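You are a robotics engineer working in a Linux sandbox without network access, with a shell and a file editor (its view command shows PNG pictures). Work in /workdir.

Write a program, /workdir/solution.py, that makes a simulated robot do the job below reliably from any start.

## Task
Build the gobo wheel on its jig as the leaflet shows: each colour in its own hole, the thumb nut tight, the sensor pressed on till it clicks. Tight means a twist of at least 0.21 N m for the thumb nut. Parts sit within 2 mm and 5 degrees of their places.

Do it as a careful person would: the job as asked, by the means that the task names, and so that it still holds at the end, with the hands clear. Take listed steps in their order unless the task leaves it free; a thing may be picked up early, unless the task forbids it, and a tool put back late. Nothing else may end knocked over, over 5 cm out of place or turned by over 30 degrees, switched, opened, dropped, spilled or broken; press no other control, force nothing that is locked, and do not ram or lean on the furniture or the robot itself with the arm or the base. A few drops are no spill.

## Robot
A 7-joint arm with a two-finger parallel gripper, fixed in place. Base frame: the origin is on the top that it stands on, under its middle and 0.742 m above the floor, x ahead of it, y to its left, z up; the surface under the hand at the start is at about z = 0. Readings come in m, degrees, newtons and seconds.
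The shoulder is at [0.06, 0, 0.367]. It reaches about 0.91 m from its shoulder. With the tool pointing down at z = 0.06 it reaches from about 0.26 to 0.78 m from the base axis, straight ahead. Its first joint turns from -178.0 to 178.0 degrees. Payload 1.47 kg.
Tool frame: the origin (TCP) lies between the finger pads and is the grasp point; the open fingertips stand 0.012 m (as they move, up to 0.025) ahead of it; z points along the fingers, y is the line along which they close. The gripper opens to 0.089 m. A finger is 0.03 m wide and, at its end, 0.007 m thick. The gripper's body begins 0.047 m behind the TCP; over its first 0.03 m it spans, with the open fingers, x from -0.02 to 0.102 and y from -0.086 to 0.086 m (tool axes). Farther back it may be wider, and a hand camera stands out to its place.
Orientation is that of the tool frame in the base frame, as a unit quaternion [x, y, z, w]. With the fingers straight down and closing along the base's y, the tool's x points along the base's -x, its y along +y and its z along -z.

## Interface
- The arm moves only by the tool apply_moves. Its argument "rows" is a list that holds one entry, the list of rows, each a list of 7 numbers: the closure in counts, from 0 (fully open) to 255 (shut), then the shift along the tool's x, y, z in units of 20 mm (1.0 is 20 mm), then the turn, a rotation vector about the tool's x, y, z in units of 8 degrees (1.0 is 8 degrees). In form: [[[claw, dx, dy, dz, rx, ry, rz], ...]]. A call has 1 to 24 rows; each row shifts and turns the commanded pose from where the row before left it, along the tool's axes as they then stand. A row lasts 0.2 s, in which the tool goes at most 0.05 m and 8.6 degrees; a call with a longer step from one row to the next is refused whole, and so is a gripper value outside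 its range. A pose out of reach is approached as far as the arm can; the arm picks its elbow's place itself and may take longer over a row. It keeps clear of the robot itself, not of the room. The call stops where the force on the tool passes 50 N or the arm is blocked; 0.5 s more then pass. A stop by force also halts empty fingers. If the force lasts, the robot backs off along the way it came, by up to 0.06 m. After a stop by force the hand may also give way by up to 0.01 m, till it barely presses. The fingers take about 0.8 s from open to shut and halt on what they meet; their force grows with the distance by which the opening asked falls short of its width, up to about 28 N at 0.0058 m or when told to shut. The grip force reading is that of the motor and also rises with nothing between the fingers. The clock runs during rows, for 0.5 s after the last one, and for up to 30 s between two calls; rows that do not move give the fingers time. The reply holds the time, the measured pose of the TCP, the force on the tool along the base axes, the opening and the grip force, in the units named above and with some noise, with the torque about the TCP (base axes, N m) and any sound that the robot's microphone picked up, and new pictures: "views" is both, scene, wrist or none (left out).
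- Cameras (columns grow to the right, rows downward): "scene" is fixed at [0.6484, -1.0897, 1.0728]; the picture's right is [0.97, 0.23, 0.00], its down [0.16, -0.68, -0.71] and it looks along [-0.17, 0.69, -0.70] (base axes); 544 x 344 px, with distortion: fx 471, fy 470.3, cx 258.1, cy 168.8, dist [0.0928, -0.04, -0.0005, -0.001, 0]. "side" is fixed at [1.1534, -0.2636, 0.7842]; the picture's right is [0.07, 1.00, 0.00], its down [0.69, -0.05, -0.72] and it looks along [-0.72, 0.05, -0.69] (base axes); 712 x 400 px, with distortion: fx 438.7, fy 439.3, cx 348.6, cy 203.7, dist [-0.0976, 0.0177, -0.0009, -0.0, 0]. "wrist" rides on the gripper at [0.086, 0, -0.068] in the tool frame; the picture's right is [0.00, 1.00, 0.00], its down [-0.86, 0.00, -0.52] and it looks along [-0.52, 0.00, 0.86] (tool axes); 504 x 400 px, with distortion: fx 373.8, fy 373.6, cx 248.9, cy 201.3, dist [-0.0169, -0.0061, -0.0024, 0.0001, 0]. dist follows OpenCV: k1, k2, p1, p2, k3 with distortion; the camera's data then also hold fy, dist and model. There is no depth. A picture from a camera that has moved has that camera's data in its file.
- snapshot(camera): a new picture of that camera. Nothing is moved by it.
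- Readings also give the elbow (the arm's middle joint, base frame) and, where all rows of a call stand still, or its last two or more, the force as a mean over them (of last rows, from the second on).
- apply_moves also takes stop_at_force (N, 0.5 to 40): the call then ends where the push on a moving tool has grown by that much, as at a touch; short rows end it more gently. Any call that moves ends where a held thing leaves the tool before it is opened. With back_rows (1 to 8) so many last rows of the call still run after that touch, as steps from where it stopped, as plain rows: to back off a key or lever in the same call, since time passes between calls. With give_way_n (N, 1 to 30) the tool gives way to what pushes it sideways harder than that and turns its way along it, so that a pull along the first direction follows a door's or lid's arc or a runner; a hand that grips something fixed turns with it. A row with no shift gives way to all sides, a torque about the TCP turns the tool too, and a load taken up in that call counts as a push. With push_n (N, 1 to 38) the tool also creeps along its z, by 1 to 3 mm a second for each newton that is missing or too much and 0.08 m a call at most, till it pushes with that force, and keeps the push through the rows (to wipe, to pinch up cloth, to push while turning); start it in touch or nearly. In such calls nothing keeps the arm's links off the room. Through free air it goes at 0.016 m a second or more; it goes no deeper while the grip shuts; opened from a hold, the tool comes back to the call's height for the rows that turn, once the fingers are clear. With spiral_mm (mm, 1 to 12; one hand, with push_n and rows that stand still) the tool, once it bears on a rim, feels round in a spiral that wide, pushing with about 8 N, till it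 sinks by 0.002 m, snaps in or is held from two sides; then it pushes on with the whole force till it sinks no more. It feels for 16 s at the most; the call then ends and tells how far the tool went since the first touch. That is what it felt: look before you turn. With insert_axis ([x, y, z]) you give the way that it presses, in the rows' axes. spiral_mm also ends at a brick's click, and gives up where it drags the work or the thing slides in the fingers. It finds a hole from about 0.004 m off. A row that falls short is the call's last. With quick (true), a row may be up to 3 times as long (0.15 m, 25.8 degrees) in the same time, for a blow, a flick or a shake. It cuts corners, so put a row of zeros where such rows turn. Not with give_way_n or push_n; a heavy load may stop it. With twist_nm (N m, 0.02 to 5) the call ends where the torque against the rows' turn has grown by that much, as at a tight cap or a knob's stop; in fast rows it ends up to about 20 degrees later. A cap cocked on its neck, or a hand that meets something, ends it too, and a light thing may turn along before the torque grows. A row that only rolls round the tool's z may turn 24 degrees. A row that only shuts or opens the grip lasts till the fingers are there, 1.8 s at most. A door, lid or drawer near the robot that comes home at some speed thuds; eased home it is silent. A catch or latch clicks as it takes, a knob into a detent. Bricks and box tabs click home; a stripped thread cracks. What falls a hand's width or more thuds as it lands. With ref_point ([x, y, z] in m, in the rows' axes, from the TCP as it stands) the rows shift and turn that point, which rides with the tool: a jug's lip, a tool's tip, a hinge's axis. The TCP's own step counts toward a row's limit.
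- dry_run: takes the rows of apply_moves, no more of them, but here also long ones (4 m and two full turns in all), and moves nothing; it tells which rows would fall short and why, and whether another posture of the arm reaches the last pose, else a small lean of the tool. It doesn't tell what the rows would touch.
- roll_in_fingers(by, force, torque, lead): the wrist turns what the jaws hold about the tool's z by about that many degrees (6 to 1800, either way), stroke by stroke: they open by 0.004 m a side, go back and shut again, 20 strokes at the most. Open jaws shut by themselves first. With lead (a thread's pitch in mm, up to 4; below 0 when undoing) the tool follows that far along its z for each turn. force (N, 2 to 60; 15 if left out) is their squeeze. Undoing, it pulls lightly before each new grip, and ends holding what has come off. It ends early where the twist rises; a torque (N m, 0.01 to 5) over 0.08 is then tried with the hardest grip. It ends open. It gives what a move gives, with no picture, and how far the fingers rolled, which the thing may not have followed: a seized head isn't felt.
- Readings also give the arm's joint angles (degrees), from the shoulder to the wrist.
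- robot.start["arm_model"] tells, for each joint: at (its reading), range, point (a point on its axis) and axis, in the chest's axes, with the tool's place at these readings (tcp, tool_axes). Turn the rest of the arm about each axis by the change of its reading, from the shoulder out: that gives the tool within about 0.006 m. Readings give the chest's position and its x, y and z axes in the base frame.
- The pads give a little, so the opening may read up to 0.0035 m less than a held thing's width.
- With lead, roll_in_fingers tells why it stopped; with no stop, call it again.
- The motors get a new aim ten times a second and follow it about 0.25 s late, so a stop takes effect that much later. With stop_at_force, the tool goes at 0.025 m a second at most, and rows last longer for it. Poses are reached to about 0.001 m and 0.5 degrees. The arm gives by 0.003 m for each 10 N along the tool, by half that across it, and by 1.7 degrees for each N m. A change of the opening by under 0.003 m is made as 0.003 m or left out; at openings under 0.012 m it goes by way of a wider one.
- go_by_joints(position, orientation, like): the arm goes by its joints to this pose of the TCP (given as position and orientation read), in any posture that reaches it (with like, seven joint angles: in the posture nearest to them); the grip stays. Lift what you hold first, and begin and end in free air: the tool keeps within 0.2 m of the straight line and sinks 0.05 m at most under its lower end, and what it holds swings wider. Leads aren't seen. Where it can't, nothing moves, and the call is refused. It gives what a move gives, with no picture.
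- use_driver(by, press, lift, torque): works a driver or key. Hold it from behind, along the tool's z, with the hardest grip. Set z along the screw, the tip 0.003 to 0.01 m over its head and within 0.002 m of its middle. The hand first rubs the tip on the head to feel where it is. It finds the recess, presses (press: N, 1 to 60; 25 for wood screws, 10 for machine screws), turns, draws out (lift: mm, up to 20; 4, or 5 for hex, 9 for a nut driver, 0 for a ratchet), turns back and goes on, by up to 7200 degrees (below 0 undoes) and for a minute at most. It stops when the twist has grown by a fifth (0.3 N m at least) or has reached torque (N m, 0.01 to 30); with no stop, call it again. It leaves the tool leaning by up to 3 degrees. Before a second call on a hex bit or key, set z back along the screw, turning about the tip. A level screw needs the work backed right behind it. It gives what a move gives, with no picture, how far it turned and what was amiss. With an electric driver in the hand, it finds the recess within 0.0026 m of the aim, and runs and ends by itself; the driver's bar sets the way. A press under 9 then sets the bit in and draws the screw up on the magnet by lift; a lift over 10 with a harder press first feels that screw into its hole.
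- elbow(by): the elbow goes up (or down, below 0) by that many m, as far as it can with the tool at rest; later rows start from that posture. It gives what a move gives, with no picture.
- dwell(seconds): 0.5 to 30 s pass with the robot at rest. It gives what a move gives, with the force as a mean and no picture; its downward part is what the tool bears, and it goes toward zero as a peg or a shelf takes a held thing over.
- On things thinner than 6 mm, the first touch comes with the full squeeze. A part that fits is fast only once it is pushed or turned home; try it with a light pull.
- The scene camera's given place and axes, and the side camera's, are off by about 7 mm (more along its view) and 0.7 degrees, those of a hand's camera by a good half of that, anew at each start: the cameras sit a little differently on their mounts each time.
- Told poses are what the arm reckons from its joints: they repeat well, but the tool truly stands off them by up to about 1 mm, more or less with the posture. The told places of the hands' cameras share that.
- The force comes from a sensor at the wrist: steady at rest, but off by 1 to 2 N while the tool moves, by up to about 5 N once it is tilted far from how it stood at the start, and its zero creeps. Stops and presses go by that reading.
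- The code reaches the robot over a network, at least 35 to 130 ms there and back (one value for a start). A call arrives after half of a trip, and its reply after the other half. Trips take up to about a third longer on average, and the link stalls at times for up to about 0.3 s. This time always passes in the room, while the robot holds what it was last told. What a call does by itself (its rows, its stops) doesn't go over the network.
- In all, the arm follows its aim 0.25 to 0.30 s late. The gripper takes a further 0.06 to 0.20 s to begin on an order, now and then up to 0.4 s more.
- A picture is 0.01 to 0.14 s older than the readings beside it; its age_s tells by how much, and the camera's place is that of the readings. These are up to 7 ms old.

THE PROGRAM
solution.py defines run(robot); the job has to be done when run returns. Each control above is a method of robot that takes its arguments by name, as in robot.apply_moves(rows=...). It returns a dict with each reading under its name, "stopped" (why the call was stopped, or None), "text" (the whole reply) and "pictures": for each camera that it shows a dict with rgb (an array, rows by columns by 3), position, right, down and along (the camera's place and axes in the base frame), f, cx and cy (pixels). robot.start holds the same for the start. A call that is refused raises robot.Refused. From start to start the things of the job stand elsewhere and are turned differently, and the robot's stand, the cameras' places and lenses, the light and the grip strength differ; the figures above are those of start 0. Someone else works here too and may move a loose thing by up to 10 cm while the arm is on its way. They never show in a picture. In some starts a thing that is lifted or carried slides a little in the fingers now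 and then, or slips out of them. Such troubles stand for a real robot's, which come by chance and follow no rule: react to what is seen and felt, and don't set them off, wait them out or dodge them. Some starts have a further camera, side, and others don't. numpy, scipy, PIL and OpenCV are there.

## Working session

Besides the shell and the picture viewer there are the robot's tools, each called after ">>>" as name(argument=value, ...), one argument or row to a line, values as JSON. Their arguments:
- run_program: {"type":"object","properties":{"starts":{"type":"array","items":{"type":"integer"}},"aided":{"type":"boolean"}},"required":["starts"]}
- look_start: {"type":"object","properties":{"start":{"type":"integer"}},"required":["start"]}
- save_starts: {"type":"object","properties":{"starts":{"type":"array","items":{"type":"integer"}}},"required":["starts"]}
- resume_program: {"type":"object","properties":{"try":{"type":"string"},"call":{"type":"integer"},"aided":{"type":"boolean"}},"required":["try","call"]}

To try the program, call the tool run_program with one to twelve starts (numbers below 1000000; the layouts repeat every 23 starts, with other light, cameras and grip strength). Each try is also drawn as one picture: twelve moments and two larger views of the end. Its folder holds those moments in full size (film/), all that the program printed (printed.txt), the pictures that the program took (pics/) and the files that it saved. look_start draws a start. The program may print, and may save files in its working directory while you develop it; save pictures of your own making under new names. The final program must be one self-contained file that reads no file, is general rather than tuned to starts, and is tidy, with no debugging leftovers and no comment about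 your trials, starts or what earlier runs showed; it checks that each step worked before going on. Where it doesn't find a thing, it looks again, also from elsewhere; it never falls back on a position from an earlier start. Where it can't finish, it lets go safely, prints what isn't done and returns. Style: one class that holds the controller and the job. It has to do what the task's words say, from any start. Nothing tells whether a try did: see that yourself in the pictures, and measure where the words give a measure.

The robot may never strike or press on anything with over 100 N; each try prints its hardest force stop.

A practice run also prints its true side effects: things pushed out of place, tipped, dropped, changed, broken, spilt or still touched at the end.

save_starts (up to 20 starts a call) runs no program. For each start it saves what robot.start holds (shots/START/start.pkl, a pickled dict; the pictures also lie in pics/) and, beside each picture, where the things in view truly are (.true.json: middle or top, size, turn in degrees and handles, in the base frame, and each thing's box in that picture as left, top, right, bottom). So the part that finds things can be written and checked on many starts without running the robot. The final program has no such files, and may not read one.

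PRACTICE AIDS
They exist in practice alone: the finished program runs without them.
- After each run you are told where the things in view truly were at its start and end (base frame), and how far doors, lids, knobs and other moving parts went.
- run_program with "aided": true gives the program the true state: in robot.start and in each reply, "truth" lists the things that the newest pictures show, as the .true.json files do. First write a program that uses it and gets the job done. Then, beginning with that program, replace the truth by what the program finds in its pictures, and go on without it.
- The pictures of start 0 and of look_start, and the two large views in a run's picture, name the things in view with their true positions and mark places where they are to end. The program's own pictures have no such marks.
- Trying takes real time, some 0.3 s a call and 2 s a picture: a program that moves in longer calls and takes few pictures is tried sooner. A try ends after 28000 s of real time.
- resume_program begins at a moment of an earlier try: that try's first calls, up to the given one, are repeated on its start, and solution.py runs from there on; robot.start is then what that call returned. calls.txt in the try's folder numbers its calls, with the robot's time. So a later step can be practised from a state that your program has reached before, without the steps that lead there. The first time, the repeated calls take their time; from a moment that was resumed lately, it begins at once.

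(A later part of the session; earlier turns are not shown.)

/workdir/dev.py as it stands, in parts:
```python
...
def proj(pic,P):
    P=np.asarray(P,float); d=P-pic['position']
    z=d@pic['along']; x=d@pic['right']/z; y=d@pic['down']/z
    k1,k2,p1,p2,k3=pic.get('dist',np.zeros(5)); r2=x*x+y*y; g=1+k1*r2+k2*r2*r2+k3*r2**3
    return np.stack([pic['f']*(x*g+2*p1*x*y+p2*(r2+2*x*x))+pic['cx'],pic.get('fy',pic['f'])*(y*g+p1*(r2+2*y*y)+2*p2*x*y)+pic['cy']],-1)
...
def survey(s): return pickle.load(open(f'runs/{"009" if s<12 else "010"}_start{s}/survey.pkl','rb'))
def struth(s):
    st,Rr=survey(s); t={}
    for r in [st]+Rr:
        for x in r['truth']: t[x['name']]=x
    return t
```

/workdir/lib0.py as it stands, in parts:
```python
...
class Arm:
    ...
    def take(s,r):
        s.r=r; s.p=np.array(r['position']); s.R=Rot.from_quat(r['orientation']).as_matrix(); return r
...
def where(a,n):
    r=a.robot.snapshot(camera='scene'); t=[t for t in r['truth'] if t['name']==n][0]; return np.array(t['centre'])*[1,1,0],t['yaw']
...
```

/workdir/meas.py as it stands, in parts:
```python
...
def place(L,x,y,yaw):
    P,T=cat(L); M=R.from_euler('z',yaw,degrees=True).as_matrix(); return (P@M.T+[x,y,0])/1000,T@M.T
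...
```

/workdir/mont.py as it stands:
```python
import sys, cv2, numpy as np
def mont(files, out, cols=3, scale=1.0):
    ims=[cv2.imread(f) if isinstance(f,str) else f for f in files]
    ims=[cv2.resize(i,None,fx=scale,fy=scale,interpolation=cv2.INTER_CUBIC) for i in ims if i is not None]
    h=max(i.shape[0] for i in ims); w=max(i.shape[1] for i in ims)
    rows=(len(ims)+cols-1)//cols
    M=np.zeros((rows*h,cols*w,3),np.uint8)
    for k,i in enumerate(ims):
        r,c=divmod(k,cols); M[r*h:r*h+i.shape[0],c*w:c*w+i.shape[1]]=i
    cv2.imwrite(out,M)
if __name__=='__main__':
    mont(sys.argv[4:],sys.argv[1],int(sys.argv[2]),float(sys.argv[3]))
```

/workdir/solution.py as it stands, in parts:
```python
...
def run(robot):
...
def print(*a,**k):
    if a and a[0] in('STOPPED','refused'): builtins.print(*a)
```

View /workdir/v/a.png

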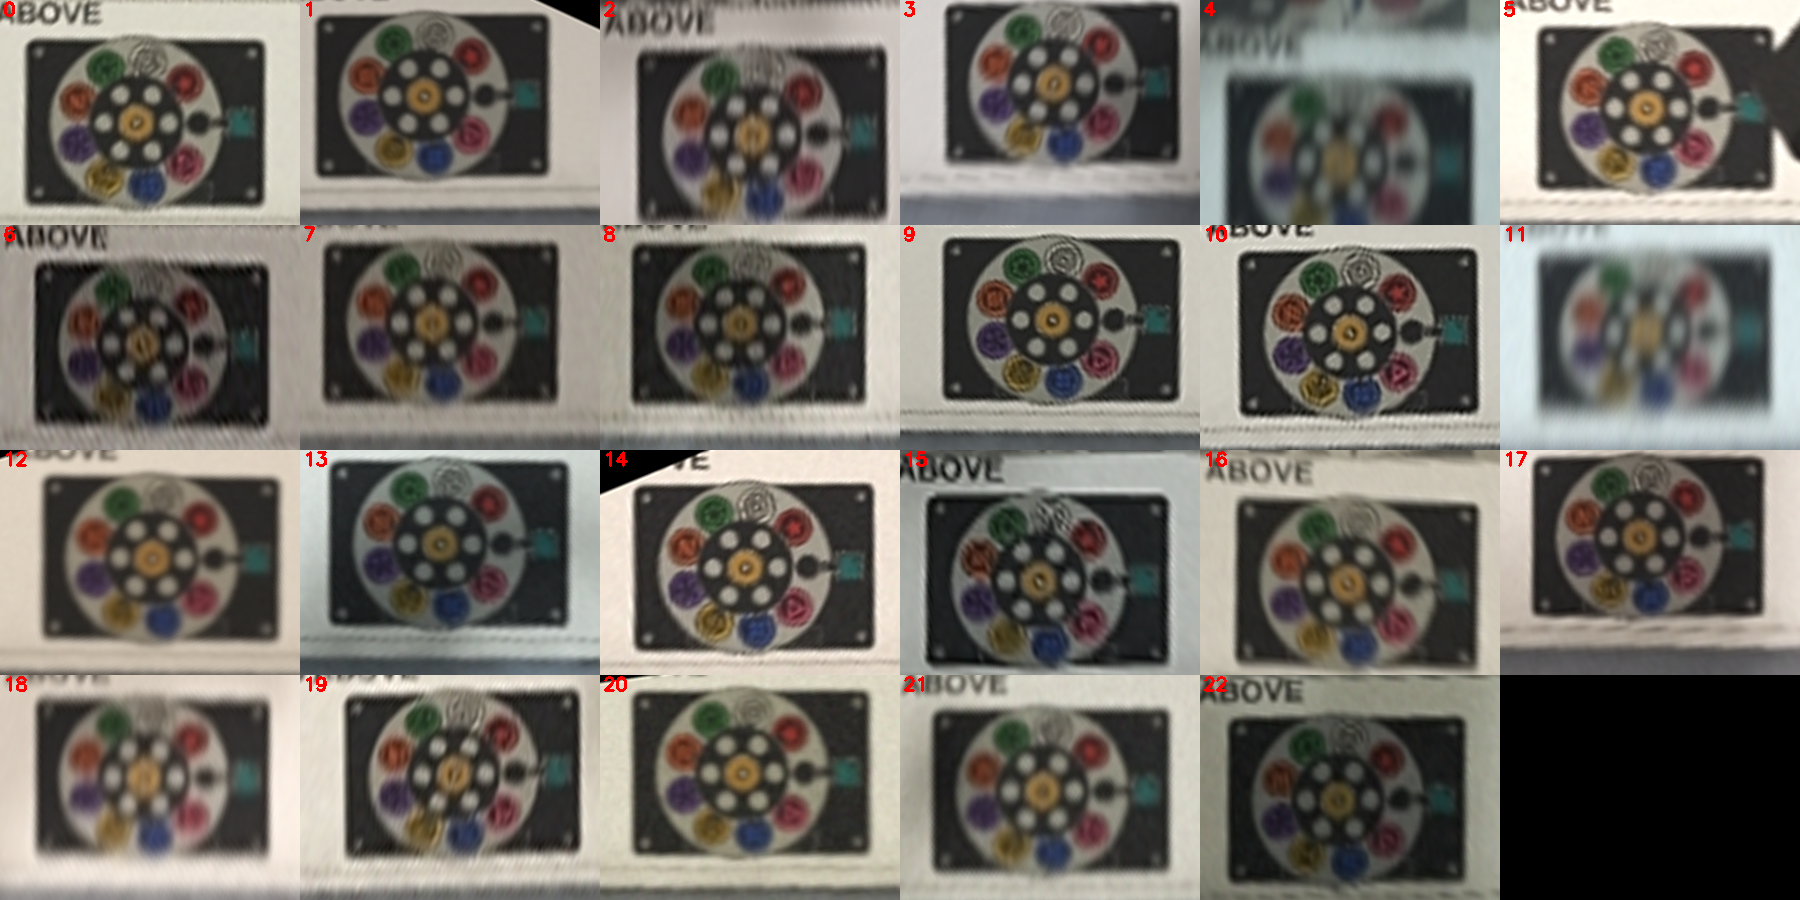

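```bash
cd /workdir && mkdir -p src && cat > src/a_head.py <<'E'
"""Builds the gobo wheel on its jig, guided by the wrist camera and the force sensor.

Lengths are in metres and angles in degrees, except that shapes are written in mm.
A frame is a 4 x 4 matrix.  A hand pose is (x, y, z, yaw, tilt): the camera side of the hand
faces yaw, the fingers lean that way by tilt, and they always close along a level line.
"""
from itertools import product
from types import SimpleNamespace

import cv2
import numpy as np
from scipy.optimize import linear_sum_assignment
from scipy.spatial import ConvexHull
from scipy.spatial.transform import Rotation

MM = 0.001


# ---------------------------------------------------------------- frames and shapes

def frame(x=0.0, y=0.0, z=0.0, yaw=0.0, pitch=0.0, roll=0.0):
    result = np.eye(4)
    result[:3, :3] = Rotation.from_euler("ZYX", [yaw, pitch, roll], degrees=True).as_matrix()
    result[:3, 3] = x, y, z
    return result


def hand_frame(pose):
    x, y, z, yaw, tilt = pose
    return frame(x, y, z, yaw, -tilt, 180.0)


def moved(place, points):
    return np.asarray(points) @ place[:3, :3].T + place[:3, 3]


def yaw_of(place):
    return np.degrees(np.arctan2(place[1, 0], place[0, 0]))


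def wrapped(angle, period=360.0):
    return (angle + period / 2) % period - period / 2


def polar(radius, angle):
    return radius * np.array([np.cos(np.radians(angle)), np.sin(np.radians(angle))])


def ring(radius, z, centre=(0, 0), count=32):
    """Edge samples of a level circle: rows of a point and its tangent."""
    out = polar(1.0, np.arange(count) * 360 / count).T
    points = np.c_[centre + radius * out, np.full(count, z)]
    return np.c_[points * MM, -out[:, 1], out[:, 0], np.zeros(count)]


def line(start, end, count):
    start, along = np.array(start, float), np.subtract(end, start)
    points = start + np.linspace(0.12, 0.88, count)[:, None] * along
    return np.c_[points * MM, np.tile(along / np.linalg.norm(along), (count, 1))]


def rectangle(x0, x1, half_y, z, count):
    corners = [(x0, -half_y, z), (x1, -half_y, z), (x1, half_y, z), (x0, half_y, z)]
    return np.vstack([line(corners[i - 1], corners[i], count) for i in range(4)])


def box(xs, ys, zs):
    """Corners of a convex solid."""
    return np.array(list(product(xs, ys, zs)), float) * MM


def drum(radius, z0, z1, centre=(0, 0)):
    return np.vstack([ring(radius, z, centre, 16)[:, :3] for z in (z0, z1)])


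# ---------------------------------------------------------------- the job, as the leaflet shows it

HOLE_ORDER = ["red", "white", "green", "orange", "purple", "yellow", "blue", "pink"]
GOBO_STEPS = ["orange", "green", "white", "red", "pink", "blue", "yellow", "purple"]
STEPS = ["carrier", *GOBO_STEPS, "disc", "collar", "nut", "sensor"]
HOLES = {colour: polar(56, 40 * (i + 1)) for i, colour in enumerate(HOLE_ORDER)}

JIG_EDGES = np.vstack([
    rectangle(-100, 116.5, 75, 8, 16), rectangle(-28.5, 28.5, 28.5, 50, 6), ring(22, 58),
    rectangle(81.5, 106.5, 12.5, 61.6, 4),
    *[ring(3.6, 9.8, centre, 8) for centre in product((-88, 104.3), (-63, 63))]])
JIG_SOLIDS = [box((-100, 116.5), (-75, 75), (0, 10)), box((-29, 29), (-29, 29), (0, 58)),
              box((81.5, 106.5), (-12.5, 12.5), (0, 70)), drum(5, 58, 110)]


def on_leaflet(across, up):
    return across, -96.5 + up * 0.5, 4.5 + up * 0.866


LEAFLET_EDGES = np.vstack([
    *[line(on_leaflet(-230, up), on_leaflet(230, up), 24) for up in (0, 94, 182, 300)],
    *[line(on_leaflet(across, 0), on_leaflet(across, 300), 14) for across in (-210, 210)]])
LEAFLET_SOLID = np.array([(x, y, z) for x in (-212, 212)
                          for y, z in ((-102, 0), (50, 268), (60, 268), (100, 0))]) * MM
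STAND_SOLIDS = [box((-140, 140), (-130, 217), (68, 104)), drum(112, 0, 70),
                drum(75, 100, 430, (60, 0)), drum(50, 100, 900, (-110, 170))]
E
cat > src/b_vision.py <<'E'


# ---------------------------------------------------------------- pictures

def pixels(view, points, camera=None):
    """Where points of the base frame show in a view; those behind it land far outside."""
    camera = view.camera if camera is None else camera
    local = (points - camera[:3, 3]) @ camera[:3, :3]
    depth = local[..., 2:]
    uv = local[..., :2] / np.maximum(depth, 1e-3) * view.focal + view.centre
    return np.where(depth > 1e-3, uv, -1e4)


def sample(image, uv):
    grid = np.ascontiguousarray(uv, np.float32).reshape(len(uv), -1, 2)
    values = cv2.remap(image, grid, None, cv2.INTER_LINEAR)
    return values.reshape(uv.shape[:-1] + image.shape[2:])


def covered(view, solids, margin=3):
    """The view with those pixels struck out in which the solids show."""
    hidden = np.zeros(view.usable.shape, np.uint8)
    for corners in solids:
        local = (corners - view.camera[:3, 3]) @ view.camera[:3, :3]
        front, back = local[local[:, 2] > 0.005], local[local[:, 2] <= 0.005]
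        if len(front):
            cuts = [a + (b - a) * (a[2] - 0.005) / (a[2] - b[2]) for a in front for b in back]
            uv = pixels(view, np.vstack([front, *cuts]), np.eye(4))
            cv2.fillConvexPoly(hidden, cv2.convexHull(uv.round().astype(np.int32)), 1)
    hidden = cv2.dilate(hidden, np.ones((2 * margin + 1,) * 2, np.uint8))
    return SimpleNamespace(**{**vars(view), "usable": view.usable * (1 - hidden)})


def make_view(picture):
    focal = np.array([picture["f"], picture.get("fy", picture["f"])])
    centre = np.array([picture["cx"], picture["cy"]])
    matrix = np.array([[focal[0], 0, centre[0]], [0, focal[1], centre[1]], [0, 0, 1]])
    rgb = np.asarray(picture["rgb"], np.float32)
    lookup, _ = cv2.initUndistortRectifyMap(matrix, np.array(picture.get("dist", np.zeros(5))), None,
                                            matrix, rgb.shape[1::-1], cv2.CV_32FC2)
    usable = cv2.remap(np.ones(rgb.shape[:2], np.float32), lookup, None, cv2.INTER_NEAREST)
    camera = np.eye(4)
    camera[:3] = np.transpose([picture[key] for key in ("right", "down", "along", "position")])
    return SimpleNamespace(
        rgb=cv2.remap(rgb, lookup, None, cv2.INTER_CUBIC, borderMode=cv2.BORDER_REPLICATE),
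        usable=cv2.erode(usable, np.ones((7, 7), np.uint8), borderValue=0),
        focal=focal, centre=centre, camera=camera)


def edge_directions(rgb, faint=3.0):
    """Per pixel, the direction of the edge as a doubled angle; its length nears 1 on a clear edge."""
    smooth = cv2.GaussianBlur(rgb, (0, 0), 0.8)
    gx, gy = (cv2.Sobel(smooth, cv2.CV_32F, *order, scale=1 / 8) for order in ((1, 0), (0, 1)))
    xx, yy, xy = (gx * gx).mean(2), (gy * gy).mean(2), (gx * gy).mean(2)
    return np.dstack([yy - xx, -2 * xy]) / (xx + yy + faint ** 2)[..., None]


def level_grid(low, high, cell, z=0.0):
    xs, ys = (np.arange(a, b, cell) for a, b in zip(low, high))
    return np.dstack([*np.meshgrid(xs, ys), np.full((len(ys), len(xs)), z)])


def sweep(views, edges, low, high, cell, yaws=(0.0,)):
    """How well a shape's level edges show at each spot of the table: best score and its yaw."""
    edges = edges[np.abs(edges[:, 5]) < 0.01]
    half = int(np.hypot(*edges[:, :2].T).max() / cell) + 2
    layers = []
    for z in np.unique(edges[:, 2]):
        grid = level_grid(low - half * cell, high + half * cell, cell, z)
        total, seen = 0.0, 0.0
        for view in views:
            uv = pixels(view, grid)
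            coarseness = cell * view.focal[0] / (view.camera[2, 3] - z)
            rgb = cv2.GaussianBlur(view.rgb, (0, 0), max(0.1, 0.4 * coarseness))
            usable = cv2.erode(np.floor(sample(view.usable, uv)), np.ones((3, 3), np.uint8))[..., None]
            total, seen = total + usable * edge_directions(sample(rgb, uv)), seen + usable
        layers.append((edges[edges[:, 2] == z], total / np.maximum(seen, 1)))
    scores = []
    for yaw in yaws:
        score = 0.0
        for level, field in layers:
            spots = moved(frame(yaw=yaw), level[:, :3])[:, :2] / cell
            angles = 2 * (np.arctan2(level[:, 4], level[:, 3]) + np.radians(yaw))
            rows, columns = np.subtract(field.shape[:2], 2 * half)
            for (u, v), angle in zip(spots.round().astype(int) + half, angles):
                patch = field[v:v + rows, u:u + columns]
                score = score + patch[..., 0] * np.float32(np.cos(angle)) + patch[..., 1] * np.float32(np.sin(angle))
        scores.append(score / len(edges))
    return np.max(scores, 0), np.take(yaws, np.argmax(scores, 0))
E
cat > build.sh <<'E'
#!/bin/bash
cd /workdir && cat src/[a-y]_*.py > ${1:-core.py}
E
chmod +x build.sh; ./build.sh
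python3 - <<'E'
import pickle,glob,cv2,numpy as np
from core import *
from mont import mont
out=[]
TIP=lambda o: np.interp(o,[0,16,30,36.7,46.9,68,88.9],[24.5,25.4,25,24.6,23.4,19.5,12.6])
def fingers(o):
    t=TIP(o); S=[]
    for s in (1,-1):
        S.append(np.array([(x,s*(o/2+y),t-z) for x in (-15,15) for y,z in ((0,0),(7,0),(14,20),(14,60),(0,60))])*MM)
    return S
for f in sorted(glob.glob('runs/005_start0/fing_*.pkl'))[::2]+['runs/007_start0/red_held.pkl','runs/007_start0/gobo_held.pkl']:
    d=pickle.load(open(f,'rb')); v=make_view(d['pic']); T=np.eye(4); T[:3,:3]=d['R']; T[:3,3]=d['p']
    v2=covered(v,[moved(T,s) for s in fingers(d['opening']*1000)],0)
    im=np.clip((v.rgb[...,::-1]/255).clip(0,1)**.6*255,0,255).astype(np.uint8).copy(); c,_=cv2.findContours(v2.usable.astype(np.uint8),cv2.RETR_LIST,1); cv2.drawContours(im,c,-1,(0,255,0),1); out.append(im)
mont(out,'v/a.png',3,1.1)
E
```

```text
(no output)
```

View /workdir/v/a.png

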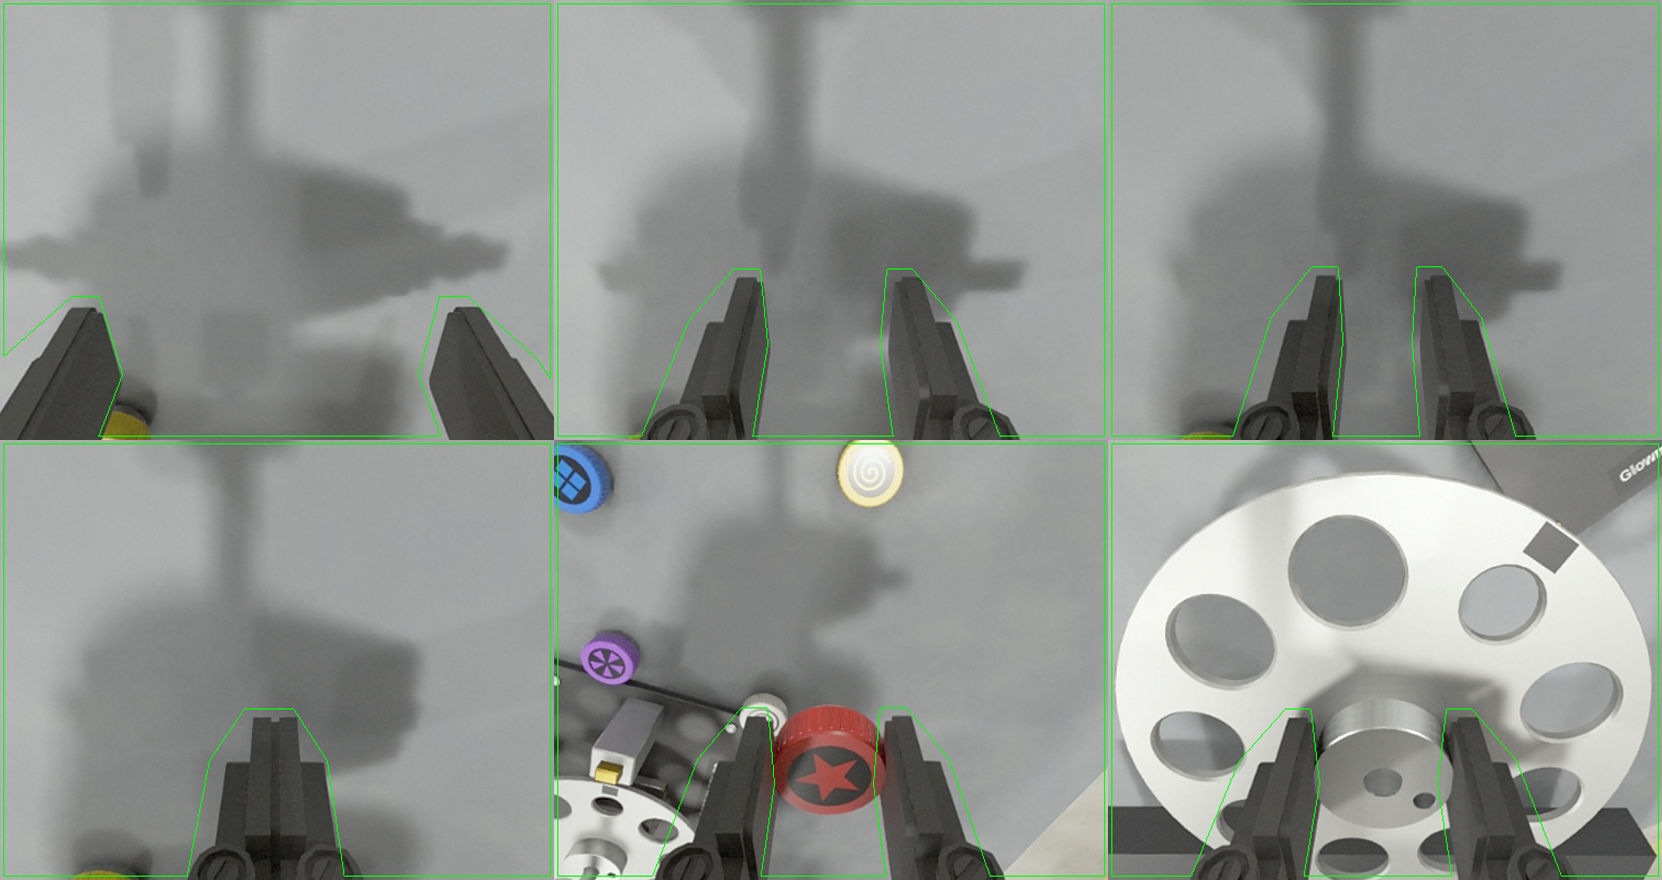

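```bash
cd /workdir && cat >> src/a_head.py <<'E'


def fingertip(opening):
    """How far the fingertips stand ahead of the TCP."""
    return np.interp(opening / MM, [0, 16, 30, 37, 47, 68, 89], [24.5, 25.4, 25, 24.6, 23.4, 19.5, 12.6]) * MM


def finger_solids(opening):
    outline = ((0, 0), (7, 0), (14, 24), (14, 60), (0, 60))
    return [np.array([(x * MM, side * (opening / 2 + y * MM), fingertip(opening) - back * MM)
                      for x in (-15, 15) for y, back in outline]) for side in (1, -1)]
E
cat > t_common.py <<'E'
import subprocess; subprocess.run('./build.sh')
from core import *
from dev import survey,struth
from mont import mont
import time,pickle,sys
np.set_printoptions(precision=3,suppress=True,linewidth=200)
def tool(r):
    T=np.eye(4); T[:3,:3]=Rotation.from_quat(r['orientation']).as_matrix(); T[:3,3]=r['position']; return T
def sviews(s):
    st,Rr=survey(s)
    return [covered(make_view(r['pictures']['wrist']),[moved(tool(r),f) for f in finger_solids(r['opening'])]+STAND_SOLIDS) for r in Rr]
def bgr(v): return np.ascontiguousarray(v.rgb[...,::-1].clip(0,255).astype(np.uint8))
def draw(v,pts,im=None,col=(0,255,0)):
    im=bgr(v) if im is None else im
    for u in pixels(v,pts).round().astype(int):
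        if abs(u).max()<5000: cv2.circle(im,tuple(map(int,u)),1,col,-1)
    return im
E
cat > t1.py <<'E'
from t_common import *
low,high=np.array([-.25,-.95]),np.array([1.1,.95])
res={}
for s in range(23):
    V=sviews(s); t0=time.time(); o=[]
    for E,cell,step in((JIG_EDGES,.003,4),(LEAFLET_EDGES,.005,3)):
        sc,yw=sweep(V,E,low,high,cell,np.arange(0,360,step))
        i=np.unravel_index(sc.argmax(),sc.shape); xy=low+np.array(i[::-1])*cell; b=sc[i]
        G=level_grid(low,high,cell)[:sc.shape[0],:sc.shape[1]]
        far=np.hypot(*(G[...,:2]-xy).transpose(2,0,1))>.03 if G.shape[:2]==sc.shape else None
        o+=[xy,wrapped(yw[i]),round(b,2),round(sc[far].max(),2) if far is not None else None]
    t=struth(s)['leaflet']
    print(s,*o,'| err',o[4]-t['centre'][:2],wrapped(o[5]-t['yaw']),round(time.time()-t0,1),flush=True); res[s]=o
pickle.dump(res,open('coarse.pkl','wb'))
E
timeout 570 python3 t1.py
```

```text
0 [ 0.401 -0.098] -52.0 0.59 0.3 [0.71 0.15] 132.0 0.69 None | err [-0.006  0.036] -179.0 16.8
1 [0.29  0.424] -92.0 0.61 0.31 [0.68 0.29] -93.0 0.74 None | err [0.005 0.001] 2.0 17.9
2 [ 0.431 -0.065] -40.0 0.5 0.33 [0.605 0.305] -39.0 0.61 None | err [-0.004  0.004] 1.0 24.6
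3 [0.404 0.043] -132.0 0.59 0.31 [ 0.64  -0.265] -132.0 0.64 None | err [ 0.006 -0.002] -1.0 27.6
4 [ 0.368 -0.023] -44.0 0.55 0.31 [0.605 0.295] -45.0 0.63 None | err [-0.004  0.002] -1.0 27.1
5 [ 0.44  -0.281] 132.0 0.6 0.27 [ 0.095 -0.495] 132.0 0.72 None | err [0.001 0.002] -2.0 26.4
6 [0.326 0.034] -52.0 0.59 0.3 [ 0.7   -0.455] 42.0 0.71 None | err [ 0.031 -0.704] 93.0 26.9
7 [0.359 0.235] -4.0 0.6 0.34 [0.465 0.595] -3.0 0.6 None | err [0.008 0.005] -1.0 23.4
8 [0.224 0.202] -4.0 0.62 0.32 [0.84 0.04] 84.0 0.77 None | err [ 0.46  -0.556] 89.0 23.7
9 [0.521 0.154] -136.0 0.62 0.27 [ 0.695 -0.21 ] -144.0 0.67 None | err [0.012 0.006] 0.0 27.4
10 [ 0.434 -0.119] -52.0 0.66 0.31 [0.81 0.09] 132.0 0.6 None | err [0.012 0.058] 175.0 26.0
11 [ 0.563 -0.128] -180.0 0.64 0.32 [0.09 0.34] 3.0 0.74 None | err [-0.549  0.858] -180.0 27.5
12 [ 0.473 -0.089] -40.0 0.7 0.25 [0.795 0.155] -39.0 0.63 None | err [-0.001  0.   ] -1.0 24.6
13 [ 0.458 -0.254] 128.0 0.56 0.32 [ 0.13 -0.64] -54.0 0.77 None | err [-0.034 -0.131] 177.0 24.4
14 [ 0.263 -0.149] -88.0 0.62 0.28 [ 0.705 -0.03 ] 93.0 0.69 None | err [0.081 0.009] 176.0 22.9
15 [0.506 0.25 ] -176.0 0.62 0.27 [-0.115  0.425] -87.0 0.67 None | err [-0.606  0.551] 90.0 26.3
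16 [0.233 0.235] 4.0 0.62 0.3 [0.87 0.08] 93.0 0.73 None | err [ 0.744 -0.534] 90.0 24.5
17 [ 0.539 -0.263] 140.0 0.64 0.27 [ 0.11 -0.54] -42.0 0.64 None | err [-0.14  -0.038] -178.0 27.0
18 [0.344 0.031] -44.0 0.62 0.32 [ 0.72  -0.475] 51.0 0.83 None | err [ 0.105 -0.793] 96.0 25.2
19 [ 0.581 -0.155] -172.0 0.59 0.33 [-0.01  -0.495] -84.0 0.61 None | err [-0.699  0.044] 91.0 26.6
20 [0.557 0.052] -172.0 0.6 0.31 [ 0.495 -0.49 ] -174.0 0.63 None | err [-0.093 -0.164] 1.0 27.2
21 [0.368 0.274] 0.0 0.69 0.3 [ 0.325 -0.195] -174.0 0.6 None | err [-0.055 -0.869] -174.0 27.6
```

```bash
cd /workdir && python3 - <<'E'
import re
s=open('src/b_vision.py').read()
i=s.index('def sweep(')
s=s[:i]+'''def mosaic(views, grid):
    """Edge directions and edge density on a level grid, as the mean of the views that show it."""
    cell, z = grid[0, 1, 0] - grid[0, 0, 0], grid[0, 0, 2]
    total, seen = 0.0, 0.0
    for view in views:
        uv = pixels(view, grid)
        coarseness = cell * view.focal[0] / (view.camera[2, 3] - z)
        field = edge_directions(sample(cv2.GaussianBlur(view.rgb, (0, 0), max(0.1, 0.4 * coarseness)), uv))
        density = cv2.GaussianBlur(np.linalg.norm(edge_directions(view.rgb), axis=2), (0, 0), 6)
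        usable = cv2.erode(np.floor(sample(view.usable, uv)), np.ones((3, 3), np.uint8))
        total = total + usable * np.array([field[..., 0], field[..., 1], sample(density, uv)])
        seen = seen + usable
    return total / np.maximum(seen, min(len(views), 1.5))


def sweep(views, edges, low, high, cell, yaws=(0.0,)):
    """How well a shape shows at each spot of the table: the spots, their best scores and yaws.

    Level edges count by their direction; samples with no tangent stand for printed matter.
    """
    edges = edges[np.abs(edges[:, 5]) < 0.01]
    half = int(np.hypot(*edges[:, :2].T).max() / cell) + 2
    layers = []
    for z in np.unique(edges[:, 2]):
        grid = level_grid(low - half * cell, high + half * cell, cell, z)
        layers.append((edges[edges[:, 2] == z], mosaic(views, grid)))
    spots = grid[half:-half, half:-half, :2]
    scores = np.zeros((len(yaws), *spots.shape[:2]), np.float32)
    for score, yaw, in zip(scores, yaws):
        for level, fields in layers:
            cells = (moved(frame(yaw=yaw), level[:, :3])[:, :2] / cell).round().astype(int) + half
            doubled = (level[:, 3] + 1j * level[:, 4]) ** 2 * np.exp(2j * np.radians(yaw))
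            for (u, v), weights in zip(cells, np.c_[doubled.real, doubled.imag, doubled == 0]):
                for field, weight in zip(fields, weights):
                    if weight:
                        cv2.scaleAdd(field[v:v + len(spots), u:u + spots.shape[1]], weight, score, score)
    return spots, scores.max(0) / len(edges), np.take(yaws, scores.argmax(0))


def best_place(views, edges, low, high, cell, yaws):
    spots, scores, angles = sweep(views, edges, low, high, cell, yaws)
    best = np.unravel_index(scores.argmax(), scores.shape)
    return frame(*spots[best], 0.0, angles[best]), scores[best]
'''
open('src/b_vision.py','w').write(s)
s=open('src/a_head.py').read()
s=s.replace('''    *[line(on_leaflet(across, 0), on_leaflet(across, 300), 14) for across in (-210, 210)]])''','''    *[line(on_leaflet(across, 0), on_leaflet(across, 300), 14) for across in (-210, 210)]])
LEAFLET_PRINT = np.array([(*on_leaflet(across, up), 0, 0, 0) for across in np.linspace(-175, 175, 24)
                          for up in (45, 138, 226, 275)]) * MM''')
open('src/a_head.py','w').write(s)
E
cat > t1.py <<'E'
from t_common import *
low,high=np.array([-.2,-.85]),np.array([.95,.85])
res={}
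for s in range(23):
    V=sviews(s); t0=time.time(); o=[]
    for E,cell,step in ((JIG_EDGES,.004,6),(np.vstack([LEAFLET_EDGES,LEAFLET_PRINT]),.008,4)):
        G,sc,yw=sweep(V,E,low,high,cell,np.arange(0,360,step))
        i=np.unravel_index(sc.argmax(),sc.shape); xy=G[i]; b=sc[i]
        far=np.linalg.norm(G-xy,axis=2)>cell*10
        o+=[xy,wrapped(yw[i]),round(b,2),round(sc[far].max(),2)]
    t=struth(s)['leaflet']
    print(s,*o,'| err',o[4]-t['centre'][:2],wrapped(o[5]-t['yaw']),round(time.time()-t0,1),flush=True); res[s]=o
pickle.dump(res,open('coarse.pkl','wb'))
E
timeout 570 python3 t1.py
```

```text
0 [ 0.4   -0.098] -48.0 0.6 0.28 [0.704 0.126] -52.0 0.45 0.37 | err [-0.012  0.012] -3.0 10.2
1 [0.288 0.426] -90.0 0.56 0.28 [ 0.16 -0.37] -180.0 0.48 0.46 | err [-0.515 -0.659] -85.0 8.9
2 [ 0.428 -0.066] -42.0 0.49 0.32 [0.608 0.302] -40.0 0.37 0.35 | err [-0.001  0.001] 0.0 8.5
3 [0.404 0.042] -132.0 0.53 0.27 [ 0.64  -0.266] -132.0 0.39 0.37 | err [ 0.006 -0.003] -1.0 8.3
4 [ 0.368 -0.022] -42.0 0.49 0.3 [0.608 0.278] -48.0 0.38 0.36 | err [-0.001 -0.015] -4.0 9.4
5 [ 0.44  -0.282] 132.0 0.61 0.24 [ 0.096 -0.498] 132.0 0.5 0.41 | err [ 0.002 -0.001] -2.0 9.3
6 [0.328 0.034] -54.0 0.52 0.25 [ 0.696 -0.458] 44.0 0.44 0.39 | err [ 0.027 -0.707] 95.0 9.5
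7 [0.356 0.234] -6.0 0.59 0.23 [0.464 0.59 ] -4.0 0.36 0.35 | err [0.007 0.   ] -2.0 9.0
8 [0.224 0.206] -6.0 0.62 0.23 [0.84  0.046] 84.0 0.5 0.46 | err [ 0.46 -0.55] 89.0 9.9
9 [0.52  0.154] -138.0 0.63 0.23 [ 0.688 -0.218] -148.0 0.39 0.38 | err [ 0.005 -0.002] -4.0 9.3
10 [ 0.436 -0.118] -54.0 0.61 0.25 [ 0.744 -0.01 ] 132.0 0.37 0.36 | err [-0.054 -0.042] 175.0 9.9
11 [ 0.564 -0.126] -180.0 0.6 0.25 [0.136 0.334] 4.0 0.53 0.46 | err [-0.503  0.852] -179.0 11.2
12 [ 0.472 -0.09 ] -42.0 0.69 0.25 [0.784 0.166] -40.0 0.41 0.38 | err [-0.012  0.011] -2.0 11.7
13 [ 0.46 -0.25] 132.0 0.51 0.29 [ 0.176 -0.53 ] 128.0 0.49 0.45 | err [ 0.012 -0.021] -1.0 12.1
14 [ 0.268 -0.15 ] -90.0 0.52 0.28 [ 0.624 -0.066] -84.0 0.46 0.42 | err [ 0.    -0.027] -1.0 10.9
15 [0.508 0.254] -174.0 0.52 0.25 [ 0.296 -0.378] -176.0 0.49 0.45 | err [-0.195 -0.252] 1.0 9.6
16 [0.232 0.234] 6.0 0.52 0.25 [ 0.336 -0.21 ] -176.0 0.45 0.45 | err [ 0.21  -0.824] -179.0 8.9
17 [ 0.54  -0.262] 138.0 0.59 0.26 [ 0.208 -0.474] 136.0 0.47 0.4 | err [-0.042  0.028] 0.0 10.3
18 [0.344 0.03 ] -42.0 0.54 0.27 [ 0.72  -0.474] 52.0 0.52 0.45 | err [ 0.105 -0.792] 97.0 10.4
19 [ 0.58  -0.158] -174.0 0.61 0.27 [ 0.664 -0.538] -172.0 0.33 0.33 | err [-0.025  0.001] 3.0 9.8
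20 [0.556 0.05 ] -174.0 0.6 0.23 [ 0.64 -0.41] 4.0 0.42 0.38 | err [ 0.052 -0.084] 179.0 12.5
21 [0.368 0.274] 0.0 0.67 0.26 [ 0.352 -0.194] -176.0 0.44 0.43 | err [-0.028 -0.868] -176.0 10.1
22 [ 0.56  -0.218] 144.0 0.54 0.22 [ 0.288 -0.482] 144.0 0.45 0.41 | err [-0.004  0.008] -1.0 9.8
```

```bash
cd /workdir && cat > t2.py <<'E'
from t_common import *
res=pickle.load(open('coarse.pkl','rb')); out=[]
for s in (8,21):
    V=sviews(s); o=res[s]; T=frame(*o[4],0,o[5])
    for v in V:
        out.append(draw(v,moved(T,LEAFLET_EDGES[:,:3]),col=(0,0,255)))
    out.append((cv2.GaussianBlur(np.linalg.norm(edge_directions(V[5].rgb),axis=2),(0,0),6)[...,None]*[255,255,255]).astype(np.uint8))
mont(out,'v/a.png',6,.62)
E
python3 t2.py
```

```text
(no output)
```

View /workdir/v/a.png

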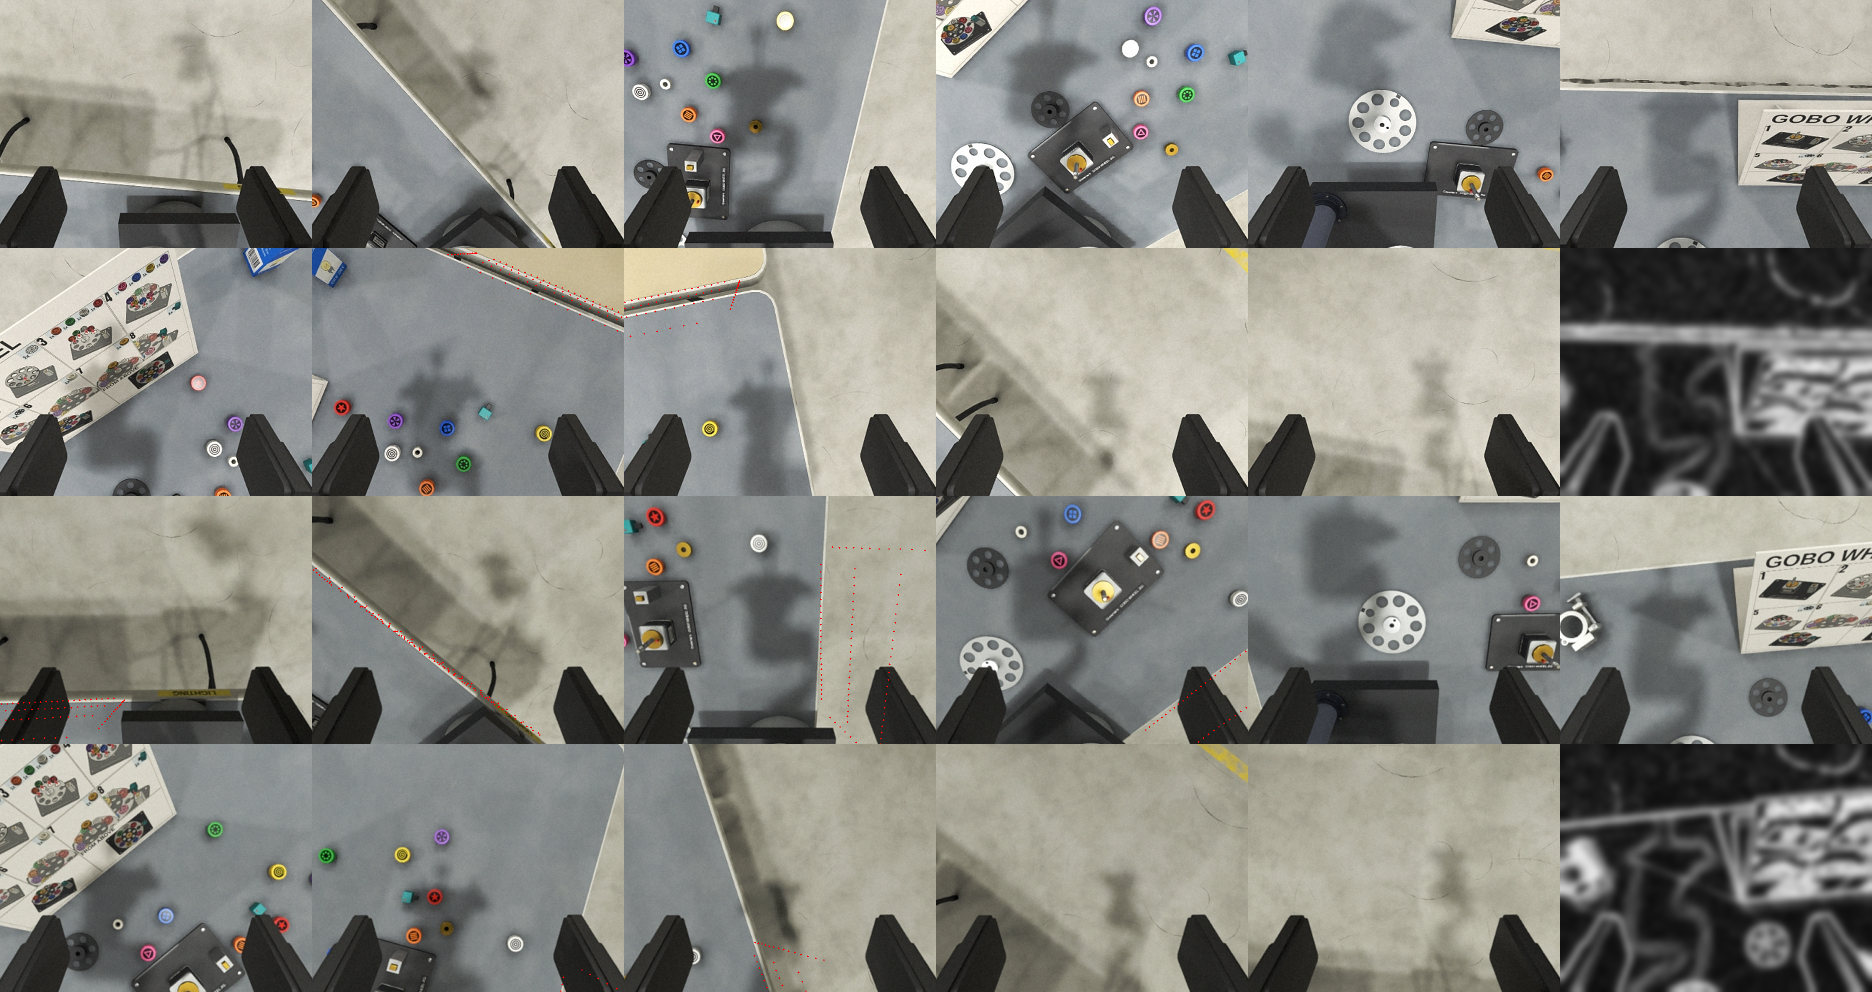

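```bash
cd /workdir && python3 - <<'E'
s=open('src/b_vision.py').read()
i=s.index('def make_view(')
s=s[:i]+'''def edge_field(rgb):
    """Per pixel, the edge's direction as a doubled angle, of length near 1 if clear, and edge density."""
    smooth = cv2.GaussianBlur(rgb, (0, 0), 0.9)
    gx, gy = (cv2.Sobel(smooth, cv2.CV_32F, *order, scale=1 / 8) for order in ((1, 0), (0, 1)))
    xx, yy, xy = (gx * gx).mean(2), (gy * gy).mean(2), (gx * gy).mean(2)
    field = np.dstack([yy - xx, -2 * xy]) / (xx + yy + FAINT_EDGE ** 2)[..., None]
    return np.dstack([field, cv2.GaussianBlur(np.linalg.norm(field, axis=2), (0, 0), 10)])


def make_view(picture):
    focal = np.array([picture["f"], picture.get("fy", picture["f"])])
    centre = np.array([picture["cx"], picture["cy"]])
    matrix = np.array([[focal[0], 0, centre[0]], [0, focal[1], centre[1]], [0, 0, 1]])
    raw = np.asarray(picture["rgb"], np.float32)
    lookup, _ = cv2.initUndistortRectifyMap(matrix, np.array(picture.get("dist", np.zeros(5))), None,
                                            matrix, raw.shape[1::-1], cv2.CV_32FC2)
    rgb = cv2.remap(raw, lookup, None, cv2.INTER_CUBIC, borderMode=cv2.BORDER_REPLICATE)
    usable = cv2.remap(np.ones(raw.shape[:2], np.float32), lookup, None, cv2.INTER_NEAREST)
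    camera = np.eye(4)
    camera[:3] = np.transpose([picture[key] for key in ("right", "down", "along", "position")])
    return SimpleNamespace(rgb=rgb, field=edge_field(rgb), focal=focal, centre=centre, camera=camera,
                           usable=cv2.erode(usable, np.ones((7, 7), np.uint8), borderValue=0))


def level_grid(low, high, cell, z=0.0):
    xs, ys = (np.arange(a, b + cell / 2, cell) for a, b in zip(low, high))
    return np.dstack([*np.meshgrid(xs, ys), np.full((len(ys), len(xs)), z)])


def around(place, span, cell):
    return level_grid(place[:2, 3] - span, place[:2, 3] + span, cell, place[2, 3]).reshape(-1, 3)


def match(view, edges, spots, turns):
    """For each turn and spot of a shape: the share of its samples that agree, and that are in view.

    An edge sample agrees by its direction; a sample with no tangent stands for printed matter.
    """
    field = np.dstack([view.field, np.ones_like(view.usable)]) * view.usable[..., None]
    to_camera = view.camera[:3, :3]
    origins = np.float32((spots - view.camera[:3, 3]) @ to_camera).T[..., None]
    (fx, fy), (cx, cy) = view.focal.tolist(), view.centre.tolist()
    agree, seen = np.zeros((2, len(turns), len(spots)))
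    for (k, turn), first in product(enumerate(turns), range(0, len(spots), 2000)):
        points, tangents = (np.float32(part @ turn[:3, :3].T @ to_camera).T[:, None]
                            for part in (edges[:, :3], edges[:, 3:]))
        x, y, z = origins[:, first:first + 2000] + points
        z = np.maximum(z, 1e-4)
        x, y = x / z, y / z
        found = cv2.remap(field, x * fx + cx, y * fy + cy, cv2.INTER_LINEAR)
        a, b = tangents[0] - x * tangents[2], tangents[1] - y * tangents[2]
        along = (found[..., 0] * (a * a - b * b) + found[..., 1] * 2 * a * b) / (a * a + b * b + 1e-9)
        agree[k, first:first + 2000] = np.where(edges[:, 3:].any(1), along, found[..., 2]).mean(1)
        seen[k, first:first + 2000] = found[..., 3].mean(1)
    return agree, seen


def support(views, edges, spots, turns):
    """How well a shape shows in the views taken together; one that is barely in view scores low."""
    agree, seen = np.sum([match(view, edges, spots, turns) for view in views], 0)
    return agree / np.maximum(seen, 0.7)


def best_place(scores, spots, turns):
    turn, spot = np.unravel_index(scores.argmax(), scores.shape)
    return frame(*spots[spot]) @ turns[turn], scores.max()


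def yaws(step, middle=0.0, span=180.0):
    return [frame(yaw=middle + angle) for angle in np.arange(-span, span, step)]


def peaks(views, edges, low, high, cell, least, most=40):
    """The spots at which a round shape shows best."""
    grid = level_grid(low, high, cell)
    spots = grid.reshape(-1, 3)
    agree, seen = np.zeros((2, len(spots)))
    for view in views:
        near = (np.abs(pixels(view, spots + edges[:, :3].mean(0)) - view.centre) < 1.1 * view.centre).all(1)
        shares = match(view, edges, spots[near], [np.eye(4)])
        agree[near] += shares[0][0]
        seen[near] += shares[1][0]
    scores = np.float32(agree / np.maximum(seen, 0.7)).reshape(grid.shape[:2])
    tops = (scores > least) & (scores == cv2.dilate(scores, np.ones((7, 7), np.uint8)))
    return grid[tops][np.argsort(-scores[tops])[:most]]


def find_jig(views):
    """The jig's place and how well it shows, sought from round things as large as its flange."""
    spots = peaks(views, ring(22, 58), *REACH, 0.003, 0.1)
    if not len(spots):
        return np.eye(4), 0.0
    place, _ = best_place(support(views, JIG_EDGES, spots, yaws(2)), spots, yaws(2))
    spots, turns = around(place, 0.004, 0.001), yaws(0.5, yaw_of(place), 3)
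    return best_place(support(views, JIG_EDGES, spots, turns), spots, turns)


def find_leaflet(views):
    """The leaflet's place and how well it shows: first by its print, then by its lines."""
    def scores(edges, spots, turns, chance):
        total = 0.0
        for view in views:
            sight = view.camera[:3, 3] - spots - [0, 0, 0.13]
            normals = np.array([turn[:3, :3] @ [0, -0.866, 0.5] for turn in turns])
            facing = np.maximum(normals @ sight.T, 0) / np.maximum(np.linalg.norm(sight, axis=1), 0.3) ** 3
            agree, seen = match(view, edges, spots, turns)
            total = total + facing * (agree - chance * seen)
        return total

    spots, turns = level_grid(*REACH, 0.03).reshape(-1, 3), yaws(10)
    place, _ = best_place(scores(LEAFLET_PRINT, spots, turns, 0.3), spots, turns)
    spots, turns = around(place, 0.075, 0.003), yaws(1, yaw_of(place), 15)
    place, _ = best_place(scores(LEAFLET_EDGES, spots, turns, 0.2), spots, turns)
    return place, support(views, LEAFLET_EDGES, place[None, :3, 3], [frame(yaw=yaw_of(place))]).item()
'''
open('src/b_vision.py','w').write(s)
s=open('src/a_head.py').read()
s=s.replace("np.linspace(-175, 175, 24)","np.linspace(-175, 175, 7)").replace("MM = 0.001\n","MM = 0.001\nREACH = np.array([-0.3, -0.9]), np.array([0.96, 0.9])\nFAINT_EDGE = 3.0\n")
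s=s.replace("for up in (0, 94, 182, 300)]","for up in (0, 94, 182, 270, 300)]").replace("line(on_leaflet(-230, up), on_leaflet(230, up), 24)","line(on_leaflet(-250, up), on_leaflet(250, up), 12)")
s=s.replace("*[line(on_leaflet(across, 0), on_leaflet(across, 300), 14) for across in (-210, 210)]])","*[line(on_leaflet(across, -20), on_leaflet(across, 300), 12) for across in (-210, 0, 210)]])")
open('src/a_head.py','w').write(s)
E
cat > t1.py <<'E'
from t_common import *
from multiprocessing import Pool
cv2.setNumThreads(1)
def f(s):
    V=sviews(s); t0=time.time()
    J,a=find_jig(V); t1=time.time(); L,b=find_leaflet(V)
    t=struth(s)['leaflet']
    print(s,J[:2,3],round(yaw_of(J),1),round(a,2),'| leaf',round(b,2),'err',L[:2,3]-t['centre'][:2],round(wrapped(yaw_of(L)-t['yaw'])),round(t1-t0,1),round(time.time()-t1,1),flush=True); return J,L
with Pool(2) as p: res=p.map(f,range(23),1)
pickle.dump(res,open('coarse.pkl','wb'))
E
OMP_NUM_THREADS=1 timeout 570 python3 t1.py
```

```text
1 [0.29  0.424] -92.0 0.6 | leaf 0.69 err [0.006 0.005] 1 3.0 8.5
0 [ 0.401 -0.097] -50.0 0.71 | leaf 0.73 err [-0.002 -0.003] 0 3.6 9.1
2 [ 0.43  -0.065] -40.0 0.45 | leaf 0.49 err [ 0.006 -0.007] 0 2.7 8.5
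3 [0.402 0.043] -131.5 0.59 | leaf 0.59 err [ 0.002 -0.007] 0 3.0 8.7
4 [ 0.367 -0.023] -43.5 0.48 | leaf 0.47 err [-0.    -0.005] -2 2.5 9.8
5 [ 0.439 -0.282] 131.0 0.63 | leaf 0.69 err [-0.004  0.002] -1 3.3 9.0
6 [0.326 0.035] -51.5 0.56 | leaf 0.61 err [-0.  0.] 0 2.9 8.1
7 [0.357 0.236] -5.5 0.74 | leaf 0.72 err [-0.004  0.004] 0 3.6 8.7
8 [0.224 0.205] -5.5 0.72 | leaf 0.74 err [-0.002  0.001] 0 2.7 9.7
9 [0.521 0.154] -137.5 0.66 | leaf 0.78 err [-0.002 -0.006] 0 3.1 8.5
10 [ 0.435 -0.118] -52.0 0.66 | leaf 0.77 err [ 0.003 -0.002] 0 3.1 10.5
11 [ 0.563 -0.128] -178.5 0.71 | leaf 0.74 err [-0.    -0.001] 0 2.9 8.7
12 [ 0.473 -0.088] -41.0 0.75 | leaf 0.72 err [0.002 0.001] -1 2.9 9.0
13 [ 0.459 -0.254] 129.0 0.54 | leaf 0.5 err [-0.005 -0.001] 0 3.2 9.3
14 [ 0.263 -0.149] -87.0 0.69 | leaf 0.73 err [-0.    -0.003] 0 2.8 8.5
15 [0.505 0.249] -176.5 0.57 | leaf 0.57 err [0.004 0.003] 0 2.9 8.8
17 [ 0.539 -0.262] 139.5 0.59 | leaf 0.73 err [-0.007 -0.005] 0 2.8 7.8
16 [0.233 0.234] 4.5 0.64 | leaf 0.72 err [-0.    -0.002] -1 3.2 9.1
18 [0.345 0.032] -44.5 0.58 | leaf 0.67 err [0.003 0.   ] -1 2.9 7.8
19 [ 0.581 -0.158] -174.0 0.69 | leaf 0.81 err [-0.002 -0.001] 1 3.0 8.4
20 [0.557 0.05 ] -174.0 0.64 | leaf 0.67 err [-0.    -0.001] 0 2.7 7.8
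21 [0.369 0.275] 0.5 0.74 | leaf 0.76 err [ 0.001 -0.002] 0 2.5 7.3
22 [ 0.558 -0.222] 141.5 0.53 | leaf 0.65 err [0.005 0.001] 0 1.9 5.9
```

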